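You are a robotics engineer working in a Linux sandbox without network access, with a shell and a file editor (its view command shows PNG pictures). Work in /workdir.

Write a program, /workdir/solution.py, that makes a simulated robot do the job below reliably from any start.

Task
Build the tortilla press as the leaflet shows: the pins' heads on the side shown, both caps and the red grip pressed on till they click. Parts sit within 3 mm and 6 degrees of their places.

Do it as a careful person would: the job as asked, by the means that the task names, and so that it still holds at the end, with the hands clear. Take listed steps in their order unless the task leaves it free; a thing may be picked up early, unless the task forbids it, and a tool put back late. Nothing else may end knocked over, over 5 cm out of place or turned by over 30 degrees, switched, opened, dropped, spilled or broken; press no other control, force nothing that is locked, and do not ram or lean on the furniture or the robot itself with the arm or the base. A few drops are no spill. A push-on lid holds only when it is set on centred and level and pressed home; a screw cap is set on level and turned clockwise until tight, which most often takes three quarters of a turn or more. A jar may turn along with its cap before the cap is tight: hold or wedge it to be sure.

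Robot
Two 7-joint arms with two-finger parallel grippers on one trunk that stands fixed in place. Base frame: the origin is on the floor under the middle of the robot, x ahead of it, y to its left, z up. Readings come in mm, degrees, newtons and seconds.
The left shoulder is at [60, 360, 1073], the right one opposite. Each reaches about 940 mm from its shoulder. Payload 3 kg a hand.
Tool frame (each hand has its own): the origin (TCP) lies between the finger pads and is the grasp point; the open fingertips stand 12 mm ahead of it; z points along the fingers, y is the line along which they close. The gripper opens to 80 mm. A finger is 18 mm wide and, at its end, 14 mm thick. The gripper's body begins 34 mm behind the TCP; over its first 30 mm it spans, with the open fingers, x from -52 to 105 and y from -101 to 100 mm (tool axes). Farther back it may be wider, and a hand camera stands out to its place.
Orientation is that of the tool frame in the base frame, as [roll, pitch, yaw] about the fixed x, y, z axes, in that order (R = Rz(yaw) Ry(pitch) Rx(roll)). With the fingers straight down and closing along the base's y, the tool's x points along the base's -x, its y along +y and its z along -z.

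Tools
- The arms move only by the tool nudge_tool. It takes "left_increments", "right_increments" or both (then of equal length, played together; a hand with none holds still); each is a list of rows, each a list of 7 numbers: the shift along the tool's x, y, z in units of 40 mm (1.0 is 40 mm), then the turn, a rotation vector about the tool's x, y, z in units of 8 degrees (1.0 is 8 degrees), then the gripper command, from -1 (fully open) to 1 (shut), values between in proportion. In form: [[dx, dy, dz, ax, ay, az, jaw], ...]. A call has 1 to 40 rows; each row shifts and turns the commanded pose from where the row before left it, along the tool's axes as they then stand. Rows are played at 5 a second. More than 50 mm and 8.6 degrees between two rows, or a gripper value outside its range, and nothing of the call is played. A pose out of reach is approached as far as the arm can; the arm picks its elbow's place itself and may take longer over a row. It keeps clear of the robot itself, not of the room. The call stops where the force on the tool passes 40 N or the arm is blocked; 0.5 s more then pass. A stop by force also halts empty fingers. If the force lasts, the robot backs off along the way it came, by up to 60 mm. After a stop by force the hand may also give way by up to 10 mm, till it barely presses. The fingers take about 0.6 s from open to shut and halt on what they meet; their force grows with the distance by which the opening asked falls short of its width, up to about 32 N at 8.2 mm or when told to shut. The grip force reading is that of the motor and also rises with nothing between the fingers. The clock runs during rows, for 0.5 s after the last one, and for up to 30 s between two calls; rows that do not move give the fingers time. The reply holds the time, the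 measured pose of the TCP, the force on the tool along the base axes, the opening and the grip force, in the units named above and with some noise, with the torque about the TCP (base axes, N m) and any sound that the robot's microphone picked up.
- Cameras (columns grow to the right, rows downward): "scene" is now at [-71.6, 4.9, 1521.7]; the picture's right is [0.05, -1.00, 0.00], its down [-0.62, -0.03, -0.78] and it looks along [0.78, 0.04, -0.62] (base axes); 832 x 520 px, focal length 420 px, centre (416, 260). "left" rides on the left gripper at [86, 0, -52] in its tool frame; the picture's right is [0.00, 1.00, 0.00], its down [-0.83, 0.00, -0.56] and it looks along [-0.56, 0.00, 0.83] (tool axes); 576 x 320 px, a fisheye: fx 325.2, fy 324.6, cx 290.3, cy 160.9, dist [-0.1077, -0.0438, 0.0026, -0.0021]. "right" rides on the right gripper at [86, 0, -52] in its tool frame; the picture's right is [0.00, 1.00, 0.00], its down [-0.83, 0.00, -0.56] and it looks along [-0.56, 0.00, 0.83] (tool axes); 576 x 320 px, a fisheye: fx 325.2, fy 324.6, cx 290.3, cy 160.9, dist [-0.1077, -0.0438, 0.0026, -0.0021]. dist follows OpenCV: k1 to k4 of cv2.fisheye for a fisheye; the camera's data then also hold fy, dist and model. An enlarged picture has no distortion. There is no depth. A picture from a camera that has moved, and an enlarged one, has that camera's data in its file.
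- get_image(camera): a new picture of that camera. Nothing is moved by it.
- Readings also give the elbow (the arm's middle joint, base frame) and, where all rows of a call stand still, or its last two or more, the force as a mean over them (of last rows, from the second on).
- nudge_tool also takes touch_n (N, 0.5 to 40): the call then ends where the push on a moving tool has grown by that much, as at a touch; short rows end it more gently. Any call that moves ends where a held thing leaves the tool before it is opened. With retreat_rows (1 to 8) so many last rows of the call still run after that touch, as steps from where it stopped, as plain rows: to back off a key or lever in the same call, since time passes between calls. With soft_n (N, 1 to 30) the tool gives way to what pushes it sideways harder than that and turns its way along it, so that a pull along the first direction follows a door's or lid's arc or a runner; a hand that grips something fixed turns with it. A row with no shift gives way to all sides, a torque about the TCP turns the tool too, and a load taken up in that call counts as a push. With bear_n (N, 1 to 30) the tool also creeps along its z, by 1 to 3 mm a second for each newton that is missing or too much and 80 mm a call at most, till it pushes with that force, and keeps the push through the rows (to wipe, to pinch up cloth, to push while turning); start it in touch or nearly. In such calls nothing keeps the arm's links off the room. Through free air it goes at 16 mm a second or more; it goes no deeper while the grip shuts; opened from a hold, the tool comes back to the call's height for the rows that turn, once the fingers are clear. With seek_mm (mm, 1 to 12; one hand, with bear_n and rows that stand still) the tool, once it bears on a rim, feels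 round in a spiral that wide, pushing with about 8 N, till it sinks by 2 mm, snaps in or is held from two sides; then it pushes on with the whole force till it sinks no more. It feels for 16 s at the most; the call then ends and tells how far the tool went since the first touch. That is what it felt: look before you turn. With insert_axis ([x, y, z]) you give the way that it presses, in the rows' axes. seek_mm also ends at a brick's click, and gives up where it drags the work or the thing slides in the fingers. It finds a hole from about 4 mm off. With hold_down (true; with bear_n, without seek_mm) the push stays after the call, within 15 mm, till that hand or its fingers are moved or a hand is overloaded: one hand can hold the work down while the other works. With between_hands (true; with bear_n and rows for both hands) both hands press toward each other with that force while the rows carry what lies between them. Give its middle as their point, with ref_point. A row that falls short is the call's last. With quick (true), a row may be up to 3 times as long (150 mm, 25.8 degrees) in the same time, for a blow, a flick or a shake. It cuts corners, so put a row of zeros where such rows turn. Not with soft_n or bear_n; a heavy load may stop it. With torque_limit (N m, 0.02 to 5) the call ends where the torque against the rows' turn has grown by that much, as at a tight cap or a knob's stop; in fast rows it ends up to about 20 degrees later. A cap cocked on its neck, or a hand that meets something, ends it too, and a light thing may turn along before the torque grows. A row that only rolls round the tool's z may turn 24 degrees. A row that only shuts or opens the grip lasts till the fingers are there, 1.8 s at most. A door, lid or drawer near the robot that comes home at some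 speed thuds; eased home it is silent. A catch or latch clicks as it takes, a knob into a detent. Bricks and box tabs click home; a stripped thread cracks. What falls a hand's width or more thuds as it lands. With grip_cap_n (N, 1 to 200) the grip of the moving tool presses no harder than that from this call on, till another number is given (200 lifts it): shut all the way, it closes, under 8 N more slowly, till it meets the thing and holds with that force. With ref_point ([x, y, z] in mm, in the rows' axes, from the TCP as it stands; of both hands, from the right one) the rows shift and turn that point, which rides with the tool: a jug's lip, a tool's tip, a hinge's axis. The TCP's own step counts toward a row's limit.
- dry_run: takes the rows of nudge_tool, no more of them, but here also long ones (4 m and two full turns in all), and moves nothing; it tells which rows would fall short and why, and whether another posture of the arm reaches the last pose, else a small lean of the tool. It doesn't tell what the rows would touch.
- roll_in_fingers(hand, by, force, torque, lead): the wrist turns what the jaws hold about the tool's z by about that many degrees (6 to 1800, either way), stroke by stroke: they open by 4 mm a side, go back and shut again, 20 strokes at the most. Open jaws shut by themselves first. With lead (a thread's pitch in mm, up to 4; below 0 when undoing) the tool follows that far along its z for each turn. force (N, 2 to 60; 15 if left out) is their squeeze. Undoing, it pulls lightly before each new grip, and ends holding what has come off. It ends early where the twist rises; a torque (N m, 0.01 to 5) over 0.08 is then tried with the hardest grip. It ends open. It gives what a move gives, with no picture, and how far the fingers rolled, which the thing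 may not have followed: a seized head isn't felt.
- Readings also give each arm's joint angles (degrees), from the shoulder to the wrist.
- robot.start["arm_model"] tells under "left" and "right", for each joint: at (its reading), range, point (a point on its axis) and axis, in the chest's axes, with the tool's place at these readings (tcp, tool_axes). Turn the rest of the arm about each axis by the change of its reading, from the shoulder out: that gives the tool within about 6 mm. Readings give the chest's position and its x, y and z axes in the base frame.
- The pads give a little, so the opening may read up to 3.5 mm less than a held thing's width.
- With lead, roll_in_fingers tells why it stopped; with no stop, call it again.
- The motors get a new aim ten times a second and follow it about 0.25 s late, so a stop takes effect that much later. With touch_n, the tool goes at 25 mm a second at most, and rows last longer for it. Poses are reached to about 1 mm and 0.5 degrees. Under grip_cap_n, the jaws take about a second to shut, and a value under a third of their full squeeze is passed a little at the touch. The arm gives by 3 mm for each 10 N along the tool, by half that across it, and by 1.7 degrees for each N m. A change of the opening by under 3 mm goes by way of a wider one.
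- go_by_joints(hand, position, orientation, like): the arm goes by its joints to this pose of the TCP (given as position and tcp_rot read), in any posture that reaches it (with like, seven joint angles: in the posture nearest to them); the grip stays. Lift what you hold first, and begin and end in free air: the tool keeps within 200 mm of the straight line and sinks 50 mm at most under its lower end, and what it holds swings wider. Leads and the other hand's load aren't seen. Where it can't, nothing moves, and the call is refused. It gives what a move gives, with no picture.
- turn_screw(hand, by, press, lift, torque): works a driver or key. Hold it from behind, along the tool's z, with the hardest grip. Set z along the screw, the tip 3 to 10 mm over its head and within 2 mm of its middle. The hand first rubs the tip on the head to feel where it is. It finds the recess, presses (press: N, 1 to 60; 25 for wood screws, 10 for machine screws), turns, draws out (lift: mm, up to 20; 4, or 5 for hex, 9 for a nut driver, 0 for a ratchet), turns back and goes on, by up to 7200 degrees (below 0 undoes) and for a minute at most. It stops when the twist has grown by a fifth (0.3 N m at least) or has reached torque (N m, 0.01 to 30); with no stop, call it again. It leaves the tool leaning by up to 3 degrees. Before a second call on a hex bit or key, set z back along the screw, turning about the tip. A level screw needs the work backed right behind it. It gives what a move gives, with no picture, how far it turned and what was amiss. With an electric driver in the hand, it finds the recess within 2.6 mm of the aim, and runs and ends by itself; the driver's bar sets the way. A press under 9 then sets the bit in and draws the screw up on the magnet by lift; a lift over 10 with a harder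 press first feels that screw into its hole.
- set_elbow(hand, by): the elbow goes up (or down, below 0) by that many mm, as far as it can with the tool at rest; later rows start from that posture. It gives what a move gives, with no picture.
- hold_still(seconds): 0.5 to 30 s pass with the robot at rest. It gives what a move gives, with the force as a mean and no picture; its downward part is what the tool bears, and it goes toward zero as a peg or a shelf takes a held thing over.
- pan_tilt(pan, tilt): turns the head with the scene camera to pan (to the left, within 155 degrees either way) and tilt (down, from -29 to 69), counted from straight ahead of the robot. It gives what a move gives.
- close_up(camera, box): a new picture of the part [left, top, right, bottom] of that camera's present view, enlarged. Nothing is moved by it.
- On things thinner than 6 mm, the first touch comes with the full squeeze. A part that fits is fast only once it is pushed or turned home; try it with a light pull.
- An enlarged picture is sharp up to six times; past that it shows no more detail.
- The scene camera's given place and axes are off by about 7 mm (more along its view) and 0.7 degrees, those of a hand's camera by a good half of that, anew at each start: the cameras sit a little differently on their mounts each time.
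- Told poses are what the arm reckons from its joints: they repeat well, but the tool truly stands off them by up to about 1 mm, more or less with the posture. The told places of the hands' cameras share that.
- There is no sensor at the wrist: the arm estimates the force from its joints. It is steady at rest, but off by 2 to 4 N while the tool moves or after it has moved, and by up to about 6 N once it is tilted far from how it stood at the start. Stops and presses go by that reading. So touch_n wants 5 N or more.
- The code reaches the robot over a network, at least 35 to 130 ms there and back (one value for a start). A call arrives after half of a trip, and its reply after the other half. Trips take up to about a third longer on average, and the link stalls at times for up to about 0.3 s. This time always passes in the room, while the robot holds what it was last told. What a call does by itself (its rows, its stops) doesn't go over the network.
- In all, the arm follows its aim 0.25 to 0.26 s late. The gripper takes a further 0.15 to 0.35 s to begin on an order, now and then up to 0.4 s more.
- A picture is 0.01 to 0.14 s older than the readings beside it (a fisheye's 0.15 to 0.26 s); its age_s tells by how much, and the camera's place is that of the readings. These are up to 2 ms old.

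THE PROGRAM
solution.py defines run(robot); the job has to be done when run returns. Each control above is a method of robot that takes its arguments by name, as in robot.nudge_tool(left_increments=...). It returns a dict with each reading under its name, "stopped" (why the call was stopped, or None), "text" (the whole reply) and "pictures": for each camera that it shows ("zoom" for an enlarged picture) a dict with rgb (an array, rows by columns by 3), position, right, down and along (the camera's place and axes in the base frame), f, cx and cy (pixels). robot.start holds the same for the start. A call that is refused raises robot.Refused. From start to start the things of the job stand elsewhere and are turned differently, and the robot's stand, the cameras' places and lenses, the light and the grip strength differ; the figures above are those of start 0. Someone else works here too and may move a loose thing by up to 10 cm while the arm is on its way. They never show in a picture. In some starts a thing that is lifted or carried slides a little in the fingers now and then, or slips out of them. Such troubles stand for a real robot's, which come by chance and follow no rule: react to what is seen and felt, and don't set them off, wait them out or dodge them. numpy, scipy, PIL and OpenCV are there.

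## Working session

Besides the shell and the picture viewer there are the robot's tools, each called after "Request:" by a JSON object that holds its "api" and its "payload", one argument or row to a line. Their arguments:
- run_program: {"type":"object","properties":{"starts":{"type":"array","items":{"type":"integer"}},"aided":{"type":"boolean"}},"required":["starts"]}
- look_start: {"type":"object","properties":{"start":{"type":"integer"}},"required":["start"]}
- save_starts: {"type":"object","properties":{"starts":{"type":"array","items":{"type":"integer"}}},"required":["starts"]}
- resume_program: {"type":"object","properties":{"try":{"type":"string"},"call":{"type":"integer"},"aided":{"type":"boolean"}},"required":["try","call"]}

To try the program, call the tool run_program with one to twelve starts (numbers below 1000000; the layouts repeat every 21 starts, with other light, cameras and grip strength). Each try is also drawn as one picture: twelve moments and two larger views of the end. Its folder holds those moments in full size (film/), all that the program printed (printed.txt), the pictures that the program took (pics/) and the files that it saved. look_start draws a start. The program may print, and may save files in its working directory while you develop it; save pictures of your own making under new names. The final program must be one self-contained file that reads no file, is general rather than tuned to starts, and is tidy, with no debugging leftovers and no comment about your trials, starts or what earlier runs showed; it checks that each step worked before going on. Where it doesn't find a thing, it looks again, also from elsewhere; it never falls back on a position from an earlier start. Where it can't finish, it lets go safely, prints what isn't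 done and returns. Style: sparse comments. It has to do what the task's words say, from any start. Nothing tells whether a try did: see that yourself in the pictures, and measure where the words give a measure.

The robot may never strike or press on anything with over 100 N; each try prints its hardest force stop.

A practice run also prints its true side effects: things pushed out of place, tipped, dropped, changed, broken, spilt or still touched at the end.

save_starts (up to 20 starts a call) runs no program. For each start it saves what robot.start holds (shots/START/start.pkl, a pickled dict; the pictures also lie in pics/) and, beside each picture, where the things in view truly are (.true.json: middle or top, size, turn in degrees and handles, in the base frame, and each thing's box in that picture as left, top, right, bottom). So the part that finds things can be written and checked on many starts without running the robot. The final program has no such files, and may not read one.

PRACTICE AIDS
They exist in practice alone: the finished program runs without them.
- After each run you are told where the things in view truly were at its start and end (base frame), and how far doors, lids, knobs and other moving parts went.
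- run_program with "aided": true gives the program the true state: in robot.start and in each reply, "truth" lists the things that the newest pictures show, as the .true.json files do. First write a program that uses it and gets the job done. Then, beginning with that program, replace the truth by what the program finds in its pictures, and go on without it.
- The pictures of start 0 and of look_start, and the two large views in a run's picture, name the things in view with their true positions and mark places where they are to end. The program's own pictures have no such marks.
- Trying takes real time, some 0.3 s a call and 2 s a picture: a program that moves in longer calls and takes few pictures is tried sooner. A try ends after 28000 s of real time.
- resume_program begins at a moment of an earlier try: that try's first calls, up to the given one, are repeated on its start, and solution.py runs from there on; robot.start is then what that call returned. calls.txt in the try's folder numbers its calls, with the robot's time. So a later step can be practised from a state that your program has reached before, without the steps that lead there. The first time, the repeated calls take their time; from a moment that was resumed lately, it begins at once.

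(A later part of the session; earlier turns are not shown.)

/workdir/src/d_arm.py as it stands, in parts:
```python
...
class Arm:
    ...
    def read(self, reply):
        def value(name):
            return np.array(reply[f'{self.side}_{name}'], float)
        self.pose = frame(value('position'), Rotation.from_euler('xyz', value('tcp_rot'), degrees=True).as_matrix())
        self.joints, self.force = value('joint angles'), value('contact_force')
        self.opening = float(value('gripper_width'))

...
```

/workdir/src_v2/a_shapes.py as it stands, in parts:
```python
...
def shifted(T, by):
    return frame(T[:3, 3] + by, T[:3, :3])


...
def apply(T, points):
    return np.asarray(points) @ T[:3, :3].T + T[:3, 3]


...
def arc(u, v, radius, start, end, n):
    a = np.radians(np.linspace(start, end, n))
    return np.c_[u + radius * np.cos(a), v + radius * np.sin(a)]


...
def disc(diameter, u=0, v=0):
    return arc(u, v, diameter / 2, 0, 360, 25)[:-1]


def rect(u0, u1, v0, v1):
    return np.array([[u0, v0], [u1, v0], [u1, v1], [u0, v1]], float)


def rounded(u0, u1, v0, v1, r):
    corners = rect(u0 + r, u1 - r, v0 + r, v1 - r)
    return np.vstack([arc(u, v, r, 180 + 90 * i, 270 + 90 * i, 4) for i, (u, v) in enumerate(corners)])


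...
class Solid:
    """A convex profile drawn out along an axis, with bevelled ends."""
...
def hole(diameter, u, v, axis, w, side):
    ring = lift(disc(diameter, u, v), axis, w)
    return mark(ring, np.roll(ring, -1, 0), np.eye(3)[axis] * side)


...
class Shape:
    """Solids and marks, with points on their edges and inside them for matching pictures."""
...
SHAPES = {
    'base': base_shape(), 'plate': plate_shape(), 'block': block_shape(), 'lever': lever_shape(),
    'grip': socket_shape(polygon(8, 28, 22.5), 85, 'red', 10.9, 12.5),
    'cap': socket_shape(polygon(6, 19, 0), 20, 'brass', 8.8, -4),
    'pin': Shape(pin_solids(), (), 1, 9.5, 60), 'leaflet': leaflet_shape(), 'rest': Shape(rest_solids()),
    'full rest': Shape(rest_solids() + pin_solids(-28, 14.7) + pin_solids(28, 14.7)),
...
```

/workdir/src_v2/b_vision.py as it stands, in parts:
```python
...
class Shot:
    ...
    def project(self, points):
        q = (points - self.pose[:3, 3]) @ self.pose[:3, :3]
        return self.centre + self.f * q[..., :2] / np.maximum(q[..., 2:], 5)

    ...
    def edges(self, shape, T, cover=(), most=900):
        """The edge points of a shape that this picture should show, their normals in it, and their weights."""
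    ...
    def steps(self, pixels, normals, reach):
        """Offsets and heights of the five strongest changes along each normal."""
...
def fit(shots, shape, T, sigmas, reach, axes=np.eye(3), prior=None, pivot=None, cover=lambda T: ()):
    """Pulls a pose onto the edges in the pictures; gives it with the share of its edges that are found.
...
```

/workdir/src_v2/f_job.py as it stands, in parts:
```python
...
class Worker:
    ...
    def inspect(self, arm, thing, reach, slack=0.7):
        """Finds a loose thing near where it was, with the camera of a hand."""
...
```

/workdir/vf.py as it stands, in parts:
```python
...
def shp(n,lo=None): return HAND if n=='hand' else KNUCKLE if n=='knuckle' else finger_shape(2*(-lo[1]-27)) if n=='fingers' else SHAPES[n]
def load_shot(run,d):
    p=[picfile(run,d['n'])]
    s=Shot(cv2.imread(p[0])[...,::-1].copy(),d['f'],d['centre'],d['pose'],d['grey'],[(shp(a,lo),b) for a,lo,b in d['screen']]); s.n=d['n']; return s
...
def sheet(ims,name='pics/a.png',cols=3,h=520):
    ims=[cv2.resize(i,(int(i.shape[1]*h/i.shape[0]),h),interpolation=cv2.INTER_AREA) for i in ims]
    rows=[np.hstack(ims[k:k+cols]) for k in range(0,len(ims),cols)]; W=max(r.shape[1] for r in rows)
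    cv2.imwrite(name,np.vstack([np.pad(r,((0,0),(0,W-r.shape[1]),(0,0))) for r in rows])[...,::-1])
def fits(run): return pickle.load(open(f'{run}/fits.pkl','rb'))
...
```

View /workdir/pics/a.png

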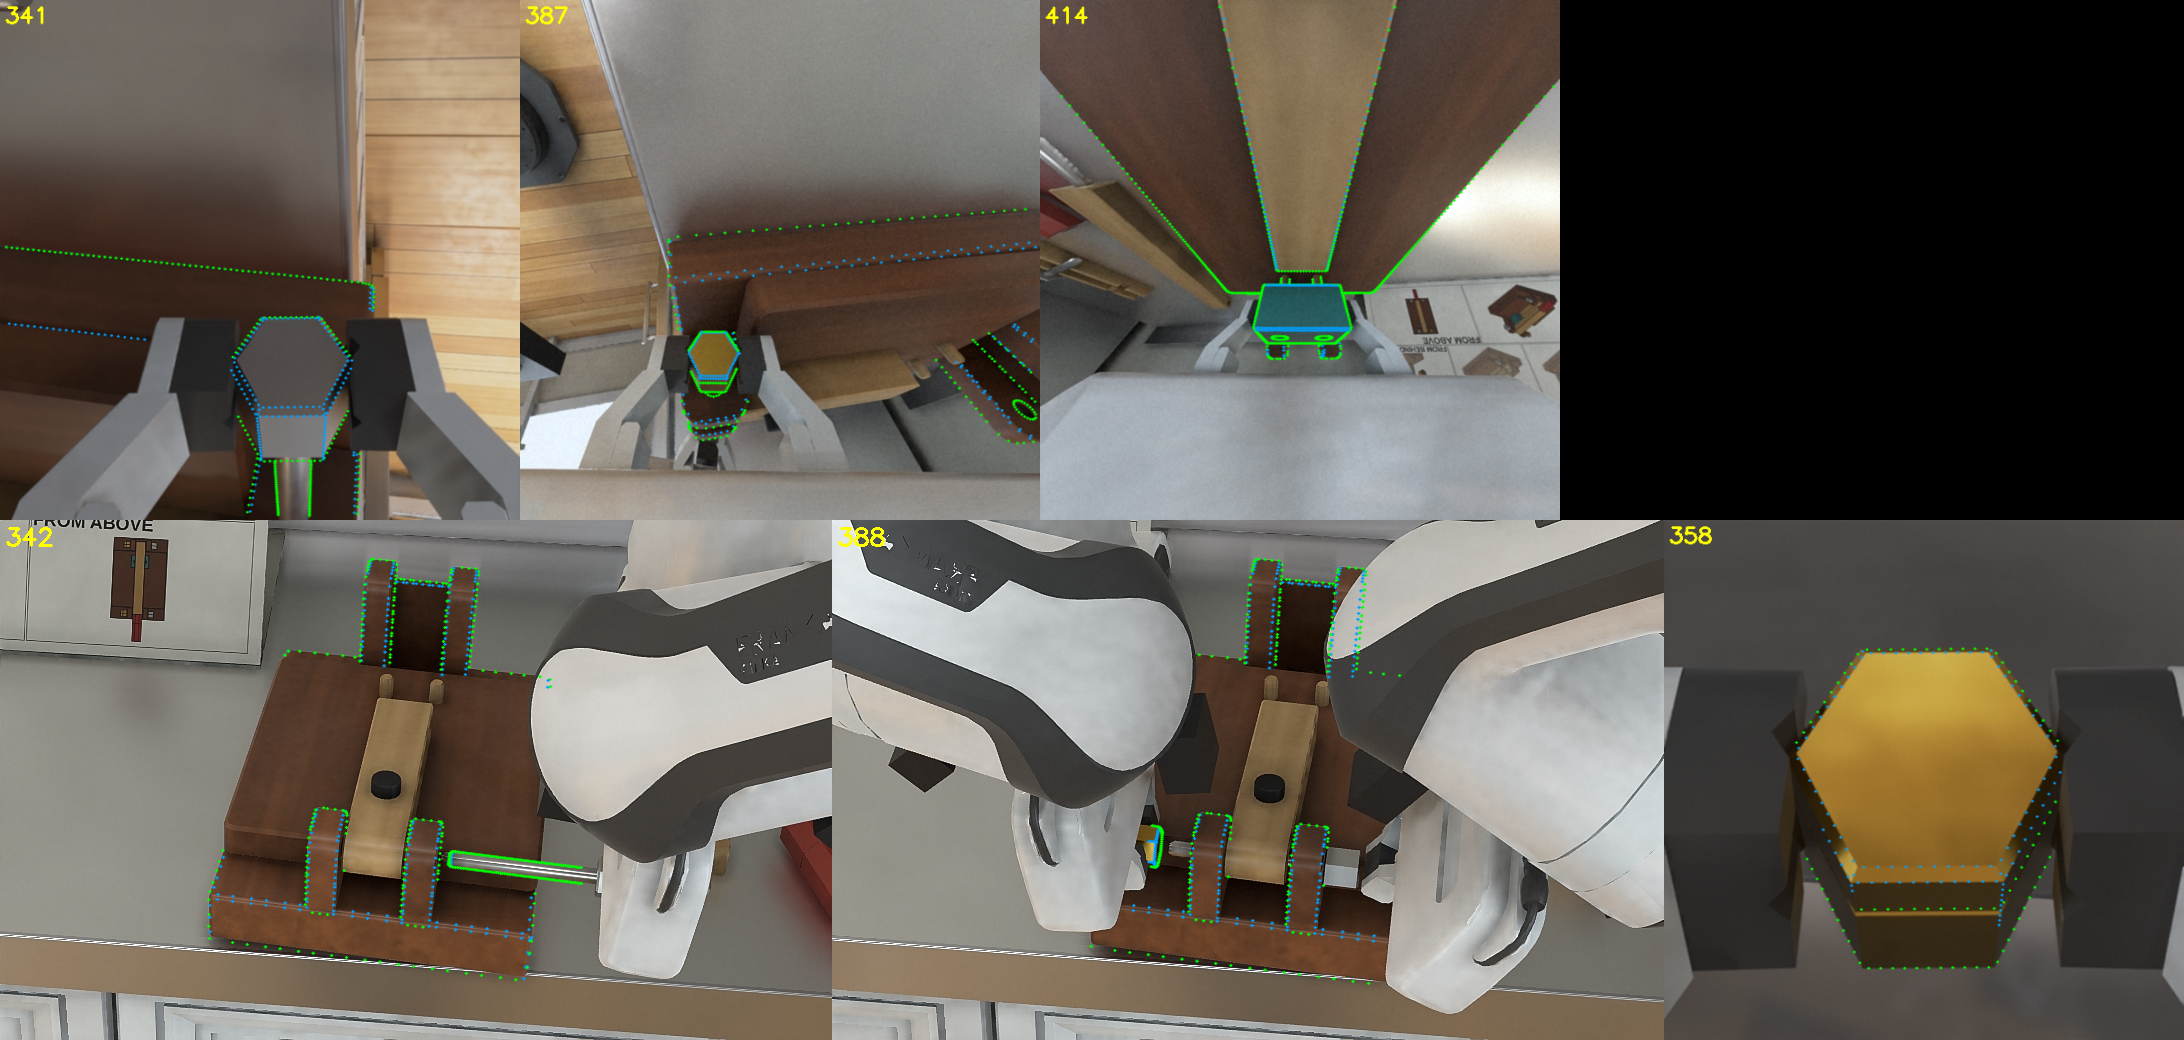

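```bash
cd /workdir; python3 - <<'E'
import sys; sys.argv=['x']
from vf import *
run='runs/016_start13'; F=fits(run); ims=[]
for n,box in ((342,(190,340,400,480)),(342,(400,360,610,500)),(35,(220,390,430,520)),(35,(400,390,610,520))):
    f=[f for f in F if f['kind']=='base' and f['shots'][0]['n']==n][0]; s=load_shot(run,f['shots'][0])
    k=4; im=cv2.resize(s.rgb[box[1]:box[3],box[0]:box[2]],None,fx=k,fy=k,interpolation=cv2.INTER_CUBIC)
    p,_,w=s.edges(SHAPES['base'],f['U'],[],900)
    for q,a in zip(s.project(apply(f['U'],p)),w): cv2.circle(im,tuple(np.round((q-box[:2]+.5)*k).astype(int)),2,(0,255,0) if a==1 else (0,160,255),-1)
    ims.append(im)
sheet(ims,cols=2,h=520)
E
```

```text
(no output)
```

View /workdir/pics/a.png

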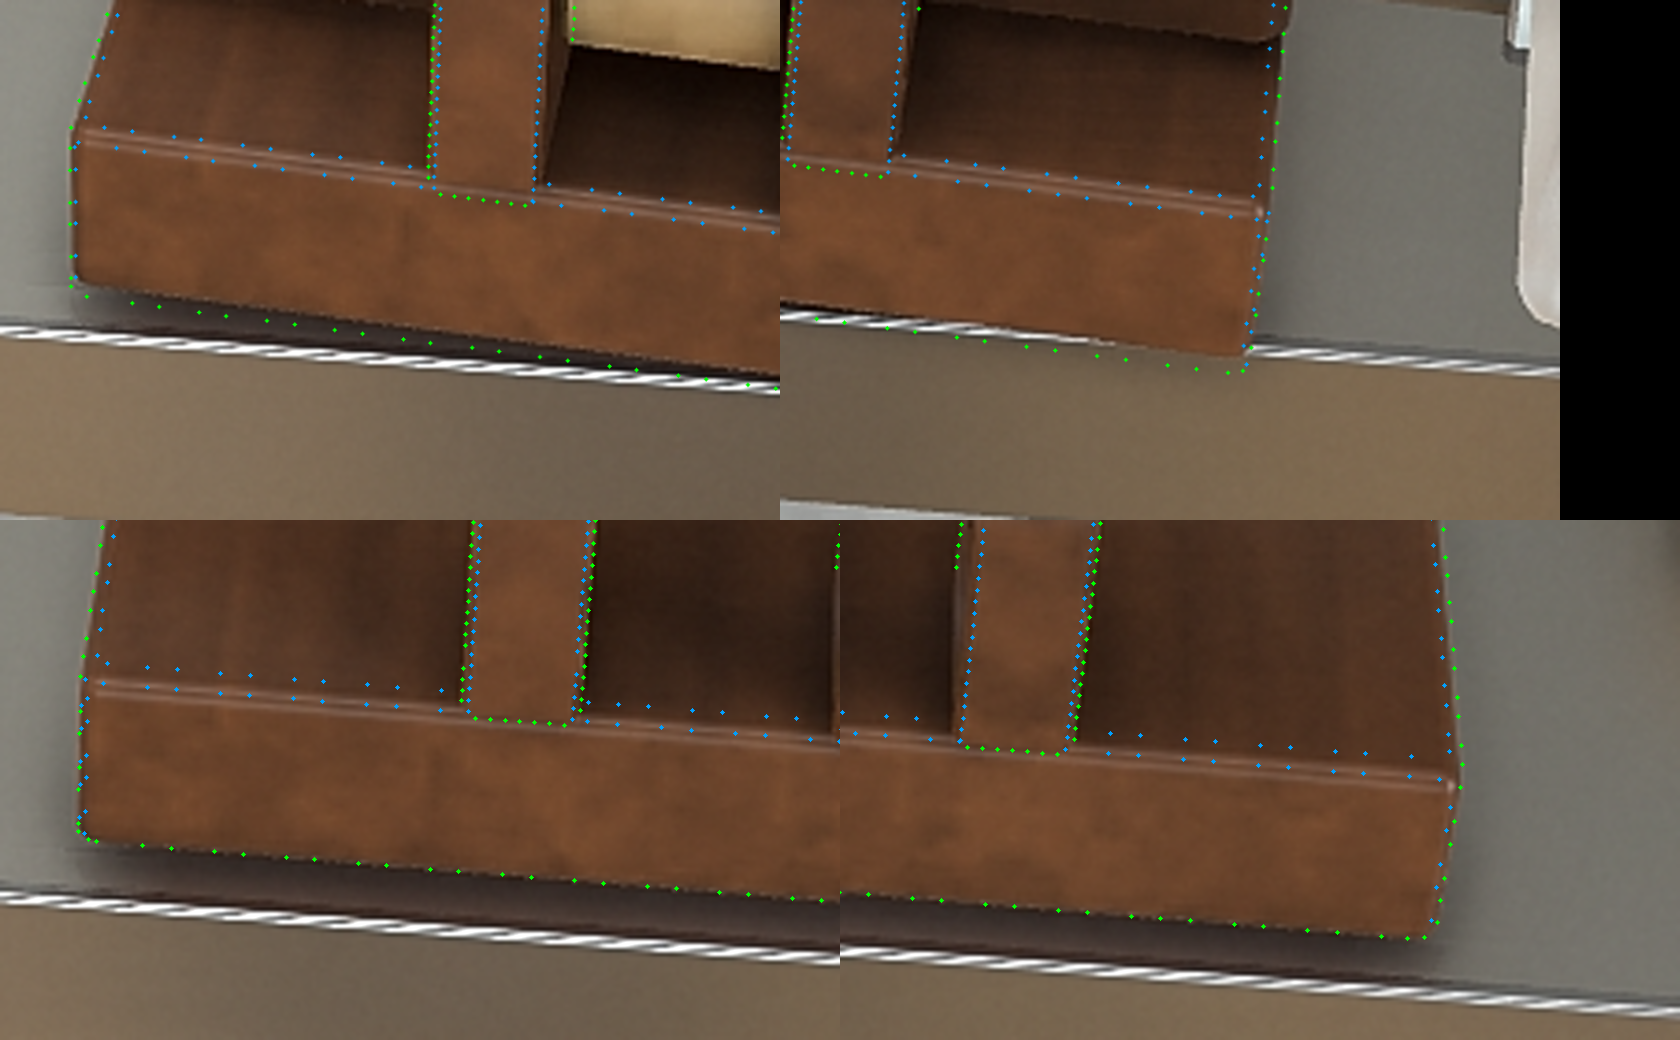

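```bash
cd /workdir; cat > cal.py <<'E'
import sys; kind=sys.argv[1]; sys.argv=['x']
from vf import *
from scipy.optimize import minimize
def base_v(b=0,t=32.6,bt=1.9,bb=1.9,L=126,W=85,lo=78.7,hi=110,xl=-109.2,xh=105.2,hw=17,py=25.05,pw=8.05,br=93.9):
    solids = [Solid(rounded(-L, L, -W, W, 2.3), 2, b, t, 'brown', (bb, bt)), Solid(rect(118, 122, 30, br), 1, -17, 17, 'brown')]; marks=[]
    for (x, top, z), y in itertools.product([(xl, lo, 62.6), (xh, hi, 94)], (-py, py)):
        profile = np.vstack([[[x - hw, 30], [x + hw, 30]], arc(x + hw-10, top - 10, 10, 0, 90, 7), arc(x - hw+10, top - 10, 10, 90, 180, 7)])
        solids.append(Solid(profile, 1, y - pw, y + pw, 'brown', (1, 1)))
        for side in (-1, 1): marks.append(hole(11.2, x, z, 1, y + pw * side, side))
    return Shape(solids, marks)
def plate_v(x0=-72.8,x1=103.6,W=85,b=0,t=20.2,bev=2,ax=35.2,at=41.5,hx=-92.65,kx=-53.3,kt=50,dx=71.7,dt=32.1):
    arm = np.vstack([[[ax, t], [ax, at]], arc(hx, (at+t)/2, (at-t)/2, 90, 270, 13)])
    return Shape([Solid(rounded(x0, x1, -W, W, 6), 2, b, t, 'brown', (bev, bev)), Solid(arm, 1, -16, 16, 'beech', (0.5, 0.5)), Solid(disc(16, kx), 2, 40, kt, None, (0, 0.5))]
                 + [Solid(disc(8, dx, y), 2, 19, dt, 'beech', (0, 0.5)) for y in (-15, 15)], [hole(11.1, -91.3, 30.3, 1, 16 * side, side) for side in (-1, 1)])
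V={'base':base_v,'plate':plate_v}[kind]
items=[]
for run in ('runs/013_start10','runs/015_start10','runs/016_start0','runs/016_start13'):
    try: F=fits(run)
    except Exception: continue
    seen=set()
    for f in F:
        if f['kind']==kind and f['support']>0.6:
          for d in f['shots']:
            if d['n'] not in seen and d['f']>(300 if kind=='base' else 190):
                seen.add(d['n'])
                try: s=load_shot(run,d)
                except Exception: continue
                items.append((s,f['U'],[(shp(a),b) for a,b in f['cover']]))
scene=[i for i in items if i[0].f>1400]; hand=[i for i in items if i[0].f<=1400]
items=scene[::max(1,len(scene)//9)]+hand[::max(1,len(hand)//14)]; print(len(scene),len(hand),len(items))
def merit(shape):
    out=[]
    for s,U,c in items:
        best=0
        for dz in ((0,1.3,-1.3) if s.f>1400 else (0,)):
            T,_=fit([s],shape,shifted(U,Z*dz),(3,3,3,.5,.5,.5),0.8,cover=lambda T:c)
            p,n,w=s.edges(shape,T,c); 
            if len(p)<12: continue
            o,h=s.steps(s.project(apply(T,p)),n,3)
            best=max(best,w@(np.clip(h/.1,0,1)*(h>.03)*np.exp(-.5*(o/.8)**2)).max(1)/w.sum())
        out.append(best)
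    k=sum(i[0].f>1400 for i in items)
    return np.round([np.mean(out[:k]),np.mean(out[k:])],3)*100
if kind=='base':
    for b in (0,1.5,2.2,2.8,3.5): print('b',b,merit(V(b=b)),flush=True)
    for bb in (0.3,1): print('b2 bb',bb,merit(V(b=2.8,bb=bb)),merit(V(b=4,bb=bb)),flush=True)
else: print(merit(V()))
E
time python3 cal.py base
```

```text
56 22 32
b 0 [64.9 73.2]
b 1.5 [68.8 73.5]
b 2.2 [71.1 73.8]
b 2.8 [70.5 74.3]
b 3.5 [67.  68.8]
b2 bb 0.3 [67.4 74.6] [71.  74.3]
b2 bb 1 [70.6 74.1] [69.1 71. ]
real	0m21.959s
user	0m21.590s
sys	0m0.508s
```

```bash
cd /workdir; python3 - <<'E'
s=open('cal.py').read()
s=s[:s.index("if kind=='base':\n    for b")]+'''
import inspect
P={k:v.default for k,v in inspect.signature(V).parameters.items()}
if kind=='base': P['b']=2.5
print(merit(V(**P)))
for k in P:
    print(k,P[k],*[f'{d:+}:{merit(V(**{**P,k:P[k]+d}))}' for d in (-1.2,-0.5,0.5,1.2)],flush=True)
'''
open('cal.py','w').write(s)
E
(python3 cal.py base > /tmp/cb.txt &) ; python3 cal.py plate; sleep 20; cat /tmp/cb.txt
```

```text
25 29 28
[63.2 78.7]
x0 -72.8 -1.2:[70.7 73.9] -0.5:[66.4 76.5] +0.5:[61.7 78.8] +1.2:[61.  75.8]
x1 103.6 -1.2:[63.  77.5] -0.5:[63.1 78.4] +0.5:[63.6 78.5] +1.2:[63.8 77.7]
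W 85 -1.2:[58.5 75.6] -0.5:[62.2 78.8] +0.5:[61.9 75.5] +1.2:[50.7 70.2]
b 0 -1.2:[67.7 78.2] -0.5:[67.2 78.5] +0.5:[59.8 78.8] +1.2:[58.6 78.9]
t 20.2 -1.2:[65.6 77.5] -0.5:[62.5 79.4] +0.5:[65.3 76.5] +1.2:[68.8 73.1]
bev 2 -1.2:[72.1 77.1] -0.5:[71.7 78.3] +0.5:[58.1 77.3] +1.2:[58.1 74.9]
ax 35.2 -1.2:[63.3 77.3] -0.5:[63.3 78.2] +0.5:[63.1 78.4] +1.2:[62.1 77.8]
at 41.5 -1.2:[63.1 74.1] -0.5:[63.3 76.9] +0.5:[63.  79.5] +1.2:[63.6 79. ]
hx -92.65 -1.2:[65.4 77. ] -0.5:[63.6 79. ] +0.5:[62.3 77.3] +1.2:[62.7 76.6]
kx -53.3 -1.2:[64.5 77.8] -0.5:[63.4 78.5] +0.5:[62.8 78.1] +1.2:[62.6 77.3]
kt 50 -1.2:[65.2 78.5] -0.5:[63.3 78.5] +0.5:[62.7 78.5] +1.2:[62.5 78.2]
dx 71.7 -1.2:[63.4 77.8] -0.5:[63.3 78.5] +0.5:[63.1 78.5] +1.2:[63. 78.]
dt 32.1 -1.2:[63.  77.8] -0.5:[63.1 78.4] +0.5:[63.6 78.5] +1.2:[63.6 77.8]
56 22 32
[71.1 74.1]
b 2.5 -1.2:[67.7 73.2] -0.5:[70.8 73.8] +0.5:[69.9 74.3] +1.2:[65.6 67.7]
t 32.6 -1.2:[69.  72.8] -0.5:[71.6 73.8] +0.5:[68.7 72. ] +1.2:[67.4 72.3]
bt 1.9 -1.2:[70.6 73. ] -0.5:[70.6 74.1] +0.5:[70.5 74.3] +1.2:[68.2 70.3]
bb 1.9 -1.2:[67.9 74.3] -0.5:[70.7 73.7] +0.5:[69.9 74.6] +1.2:[66.3 69.5]
L 126 -1.2:[66.9 68.3] -0.5:[68.3 70.9] +0.5:[72.1 72.7] +1.2:[72.4 67.8]
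W 85 -1.2:[65.2 71.2] -0.5:[70.3 73.6] +0.5:[69.  73.2] +1.2:[63.2 71.8]
lo 78.7 -1.2:[69.6 74.2] -0.5:[70.  73.9] +0.5:[71.5 74.2] +1.2:[71.  73.6]
hi 110 -1.2:[70.8 72.5] -0.5:[71.2 74. ] +0.5:[70.8 73.5] +1.2:[70.4 71.8]
xl -109.2 -1.2:[67.3 70.8] -0.5:[68.5 72.4] +0.5:[72.  73.7] +1.2:[72.9 70.6]
xh 105.2 -1.2:[71.  68.9] -0.5:[71.1 72.4] +0.5:[71.  71.5] +1.2:[70.7 68.1]
hw 17 -1.2:[70.3 62.3] -0.5:[70.5 68.2] +0.5:[69.8 67.8] +1.2:[68.6 61.9]
py 25.05 -1.2:[54.6 63.1] -0.5:[63.2 69.2] +0.5:[63.2 70.6] +1.2:[54.3 64. ]
pw 8.05 -1.2:[56.2 61.8] -0.5:[64.5 67.8] +0.5:[66.1 67.6] +1.2:[56.8 62.1]
br 93.9 -1.2:[71.1 72.9] -0.5:[70.9 73.7] +0.5:[71.1 74.1] +1.2:[70.9 73.5]
```

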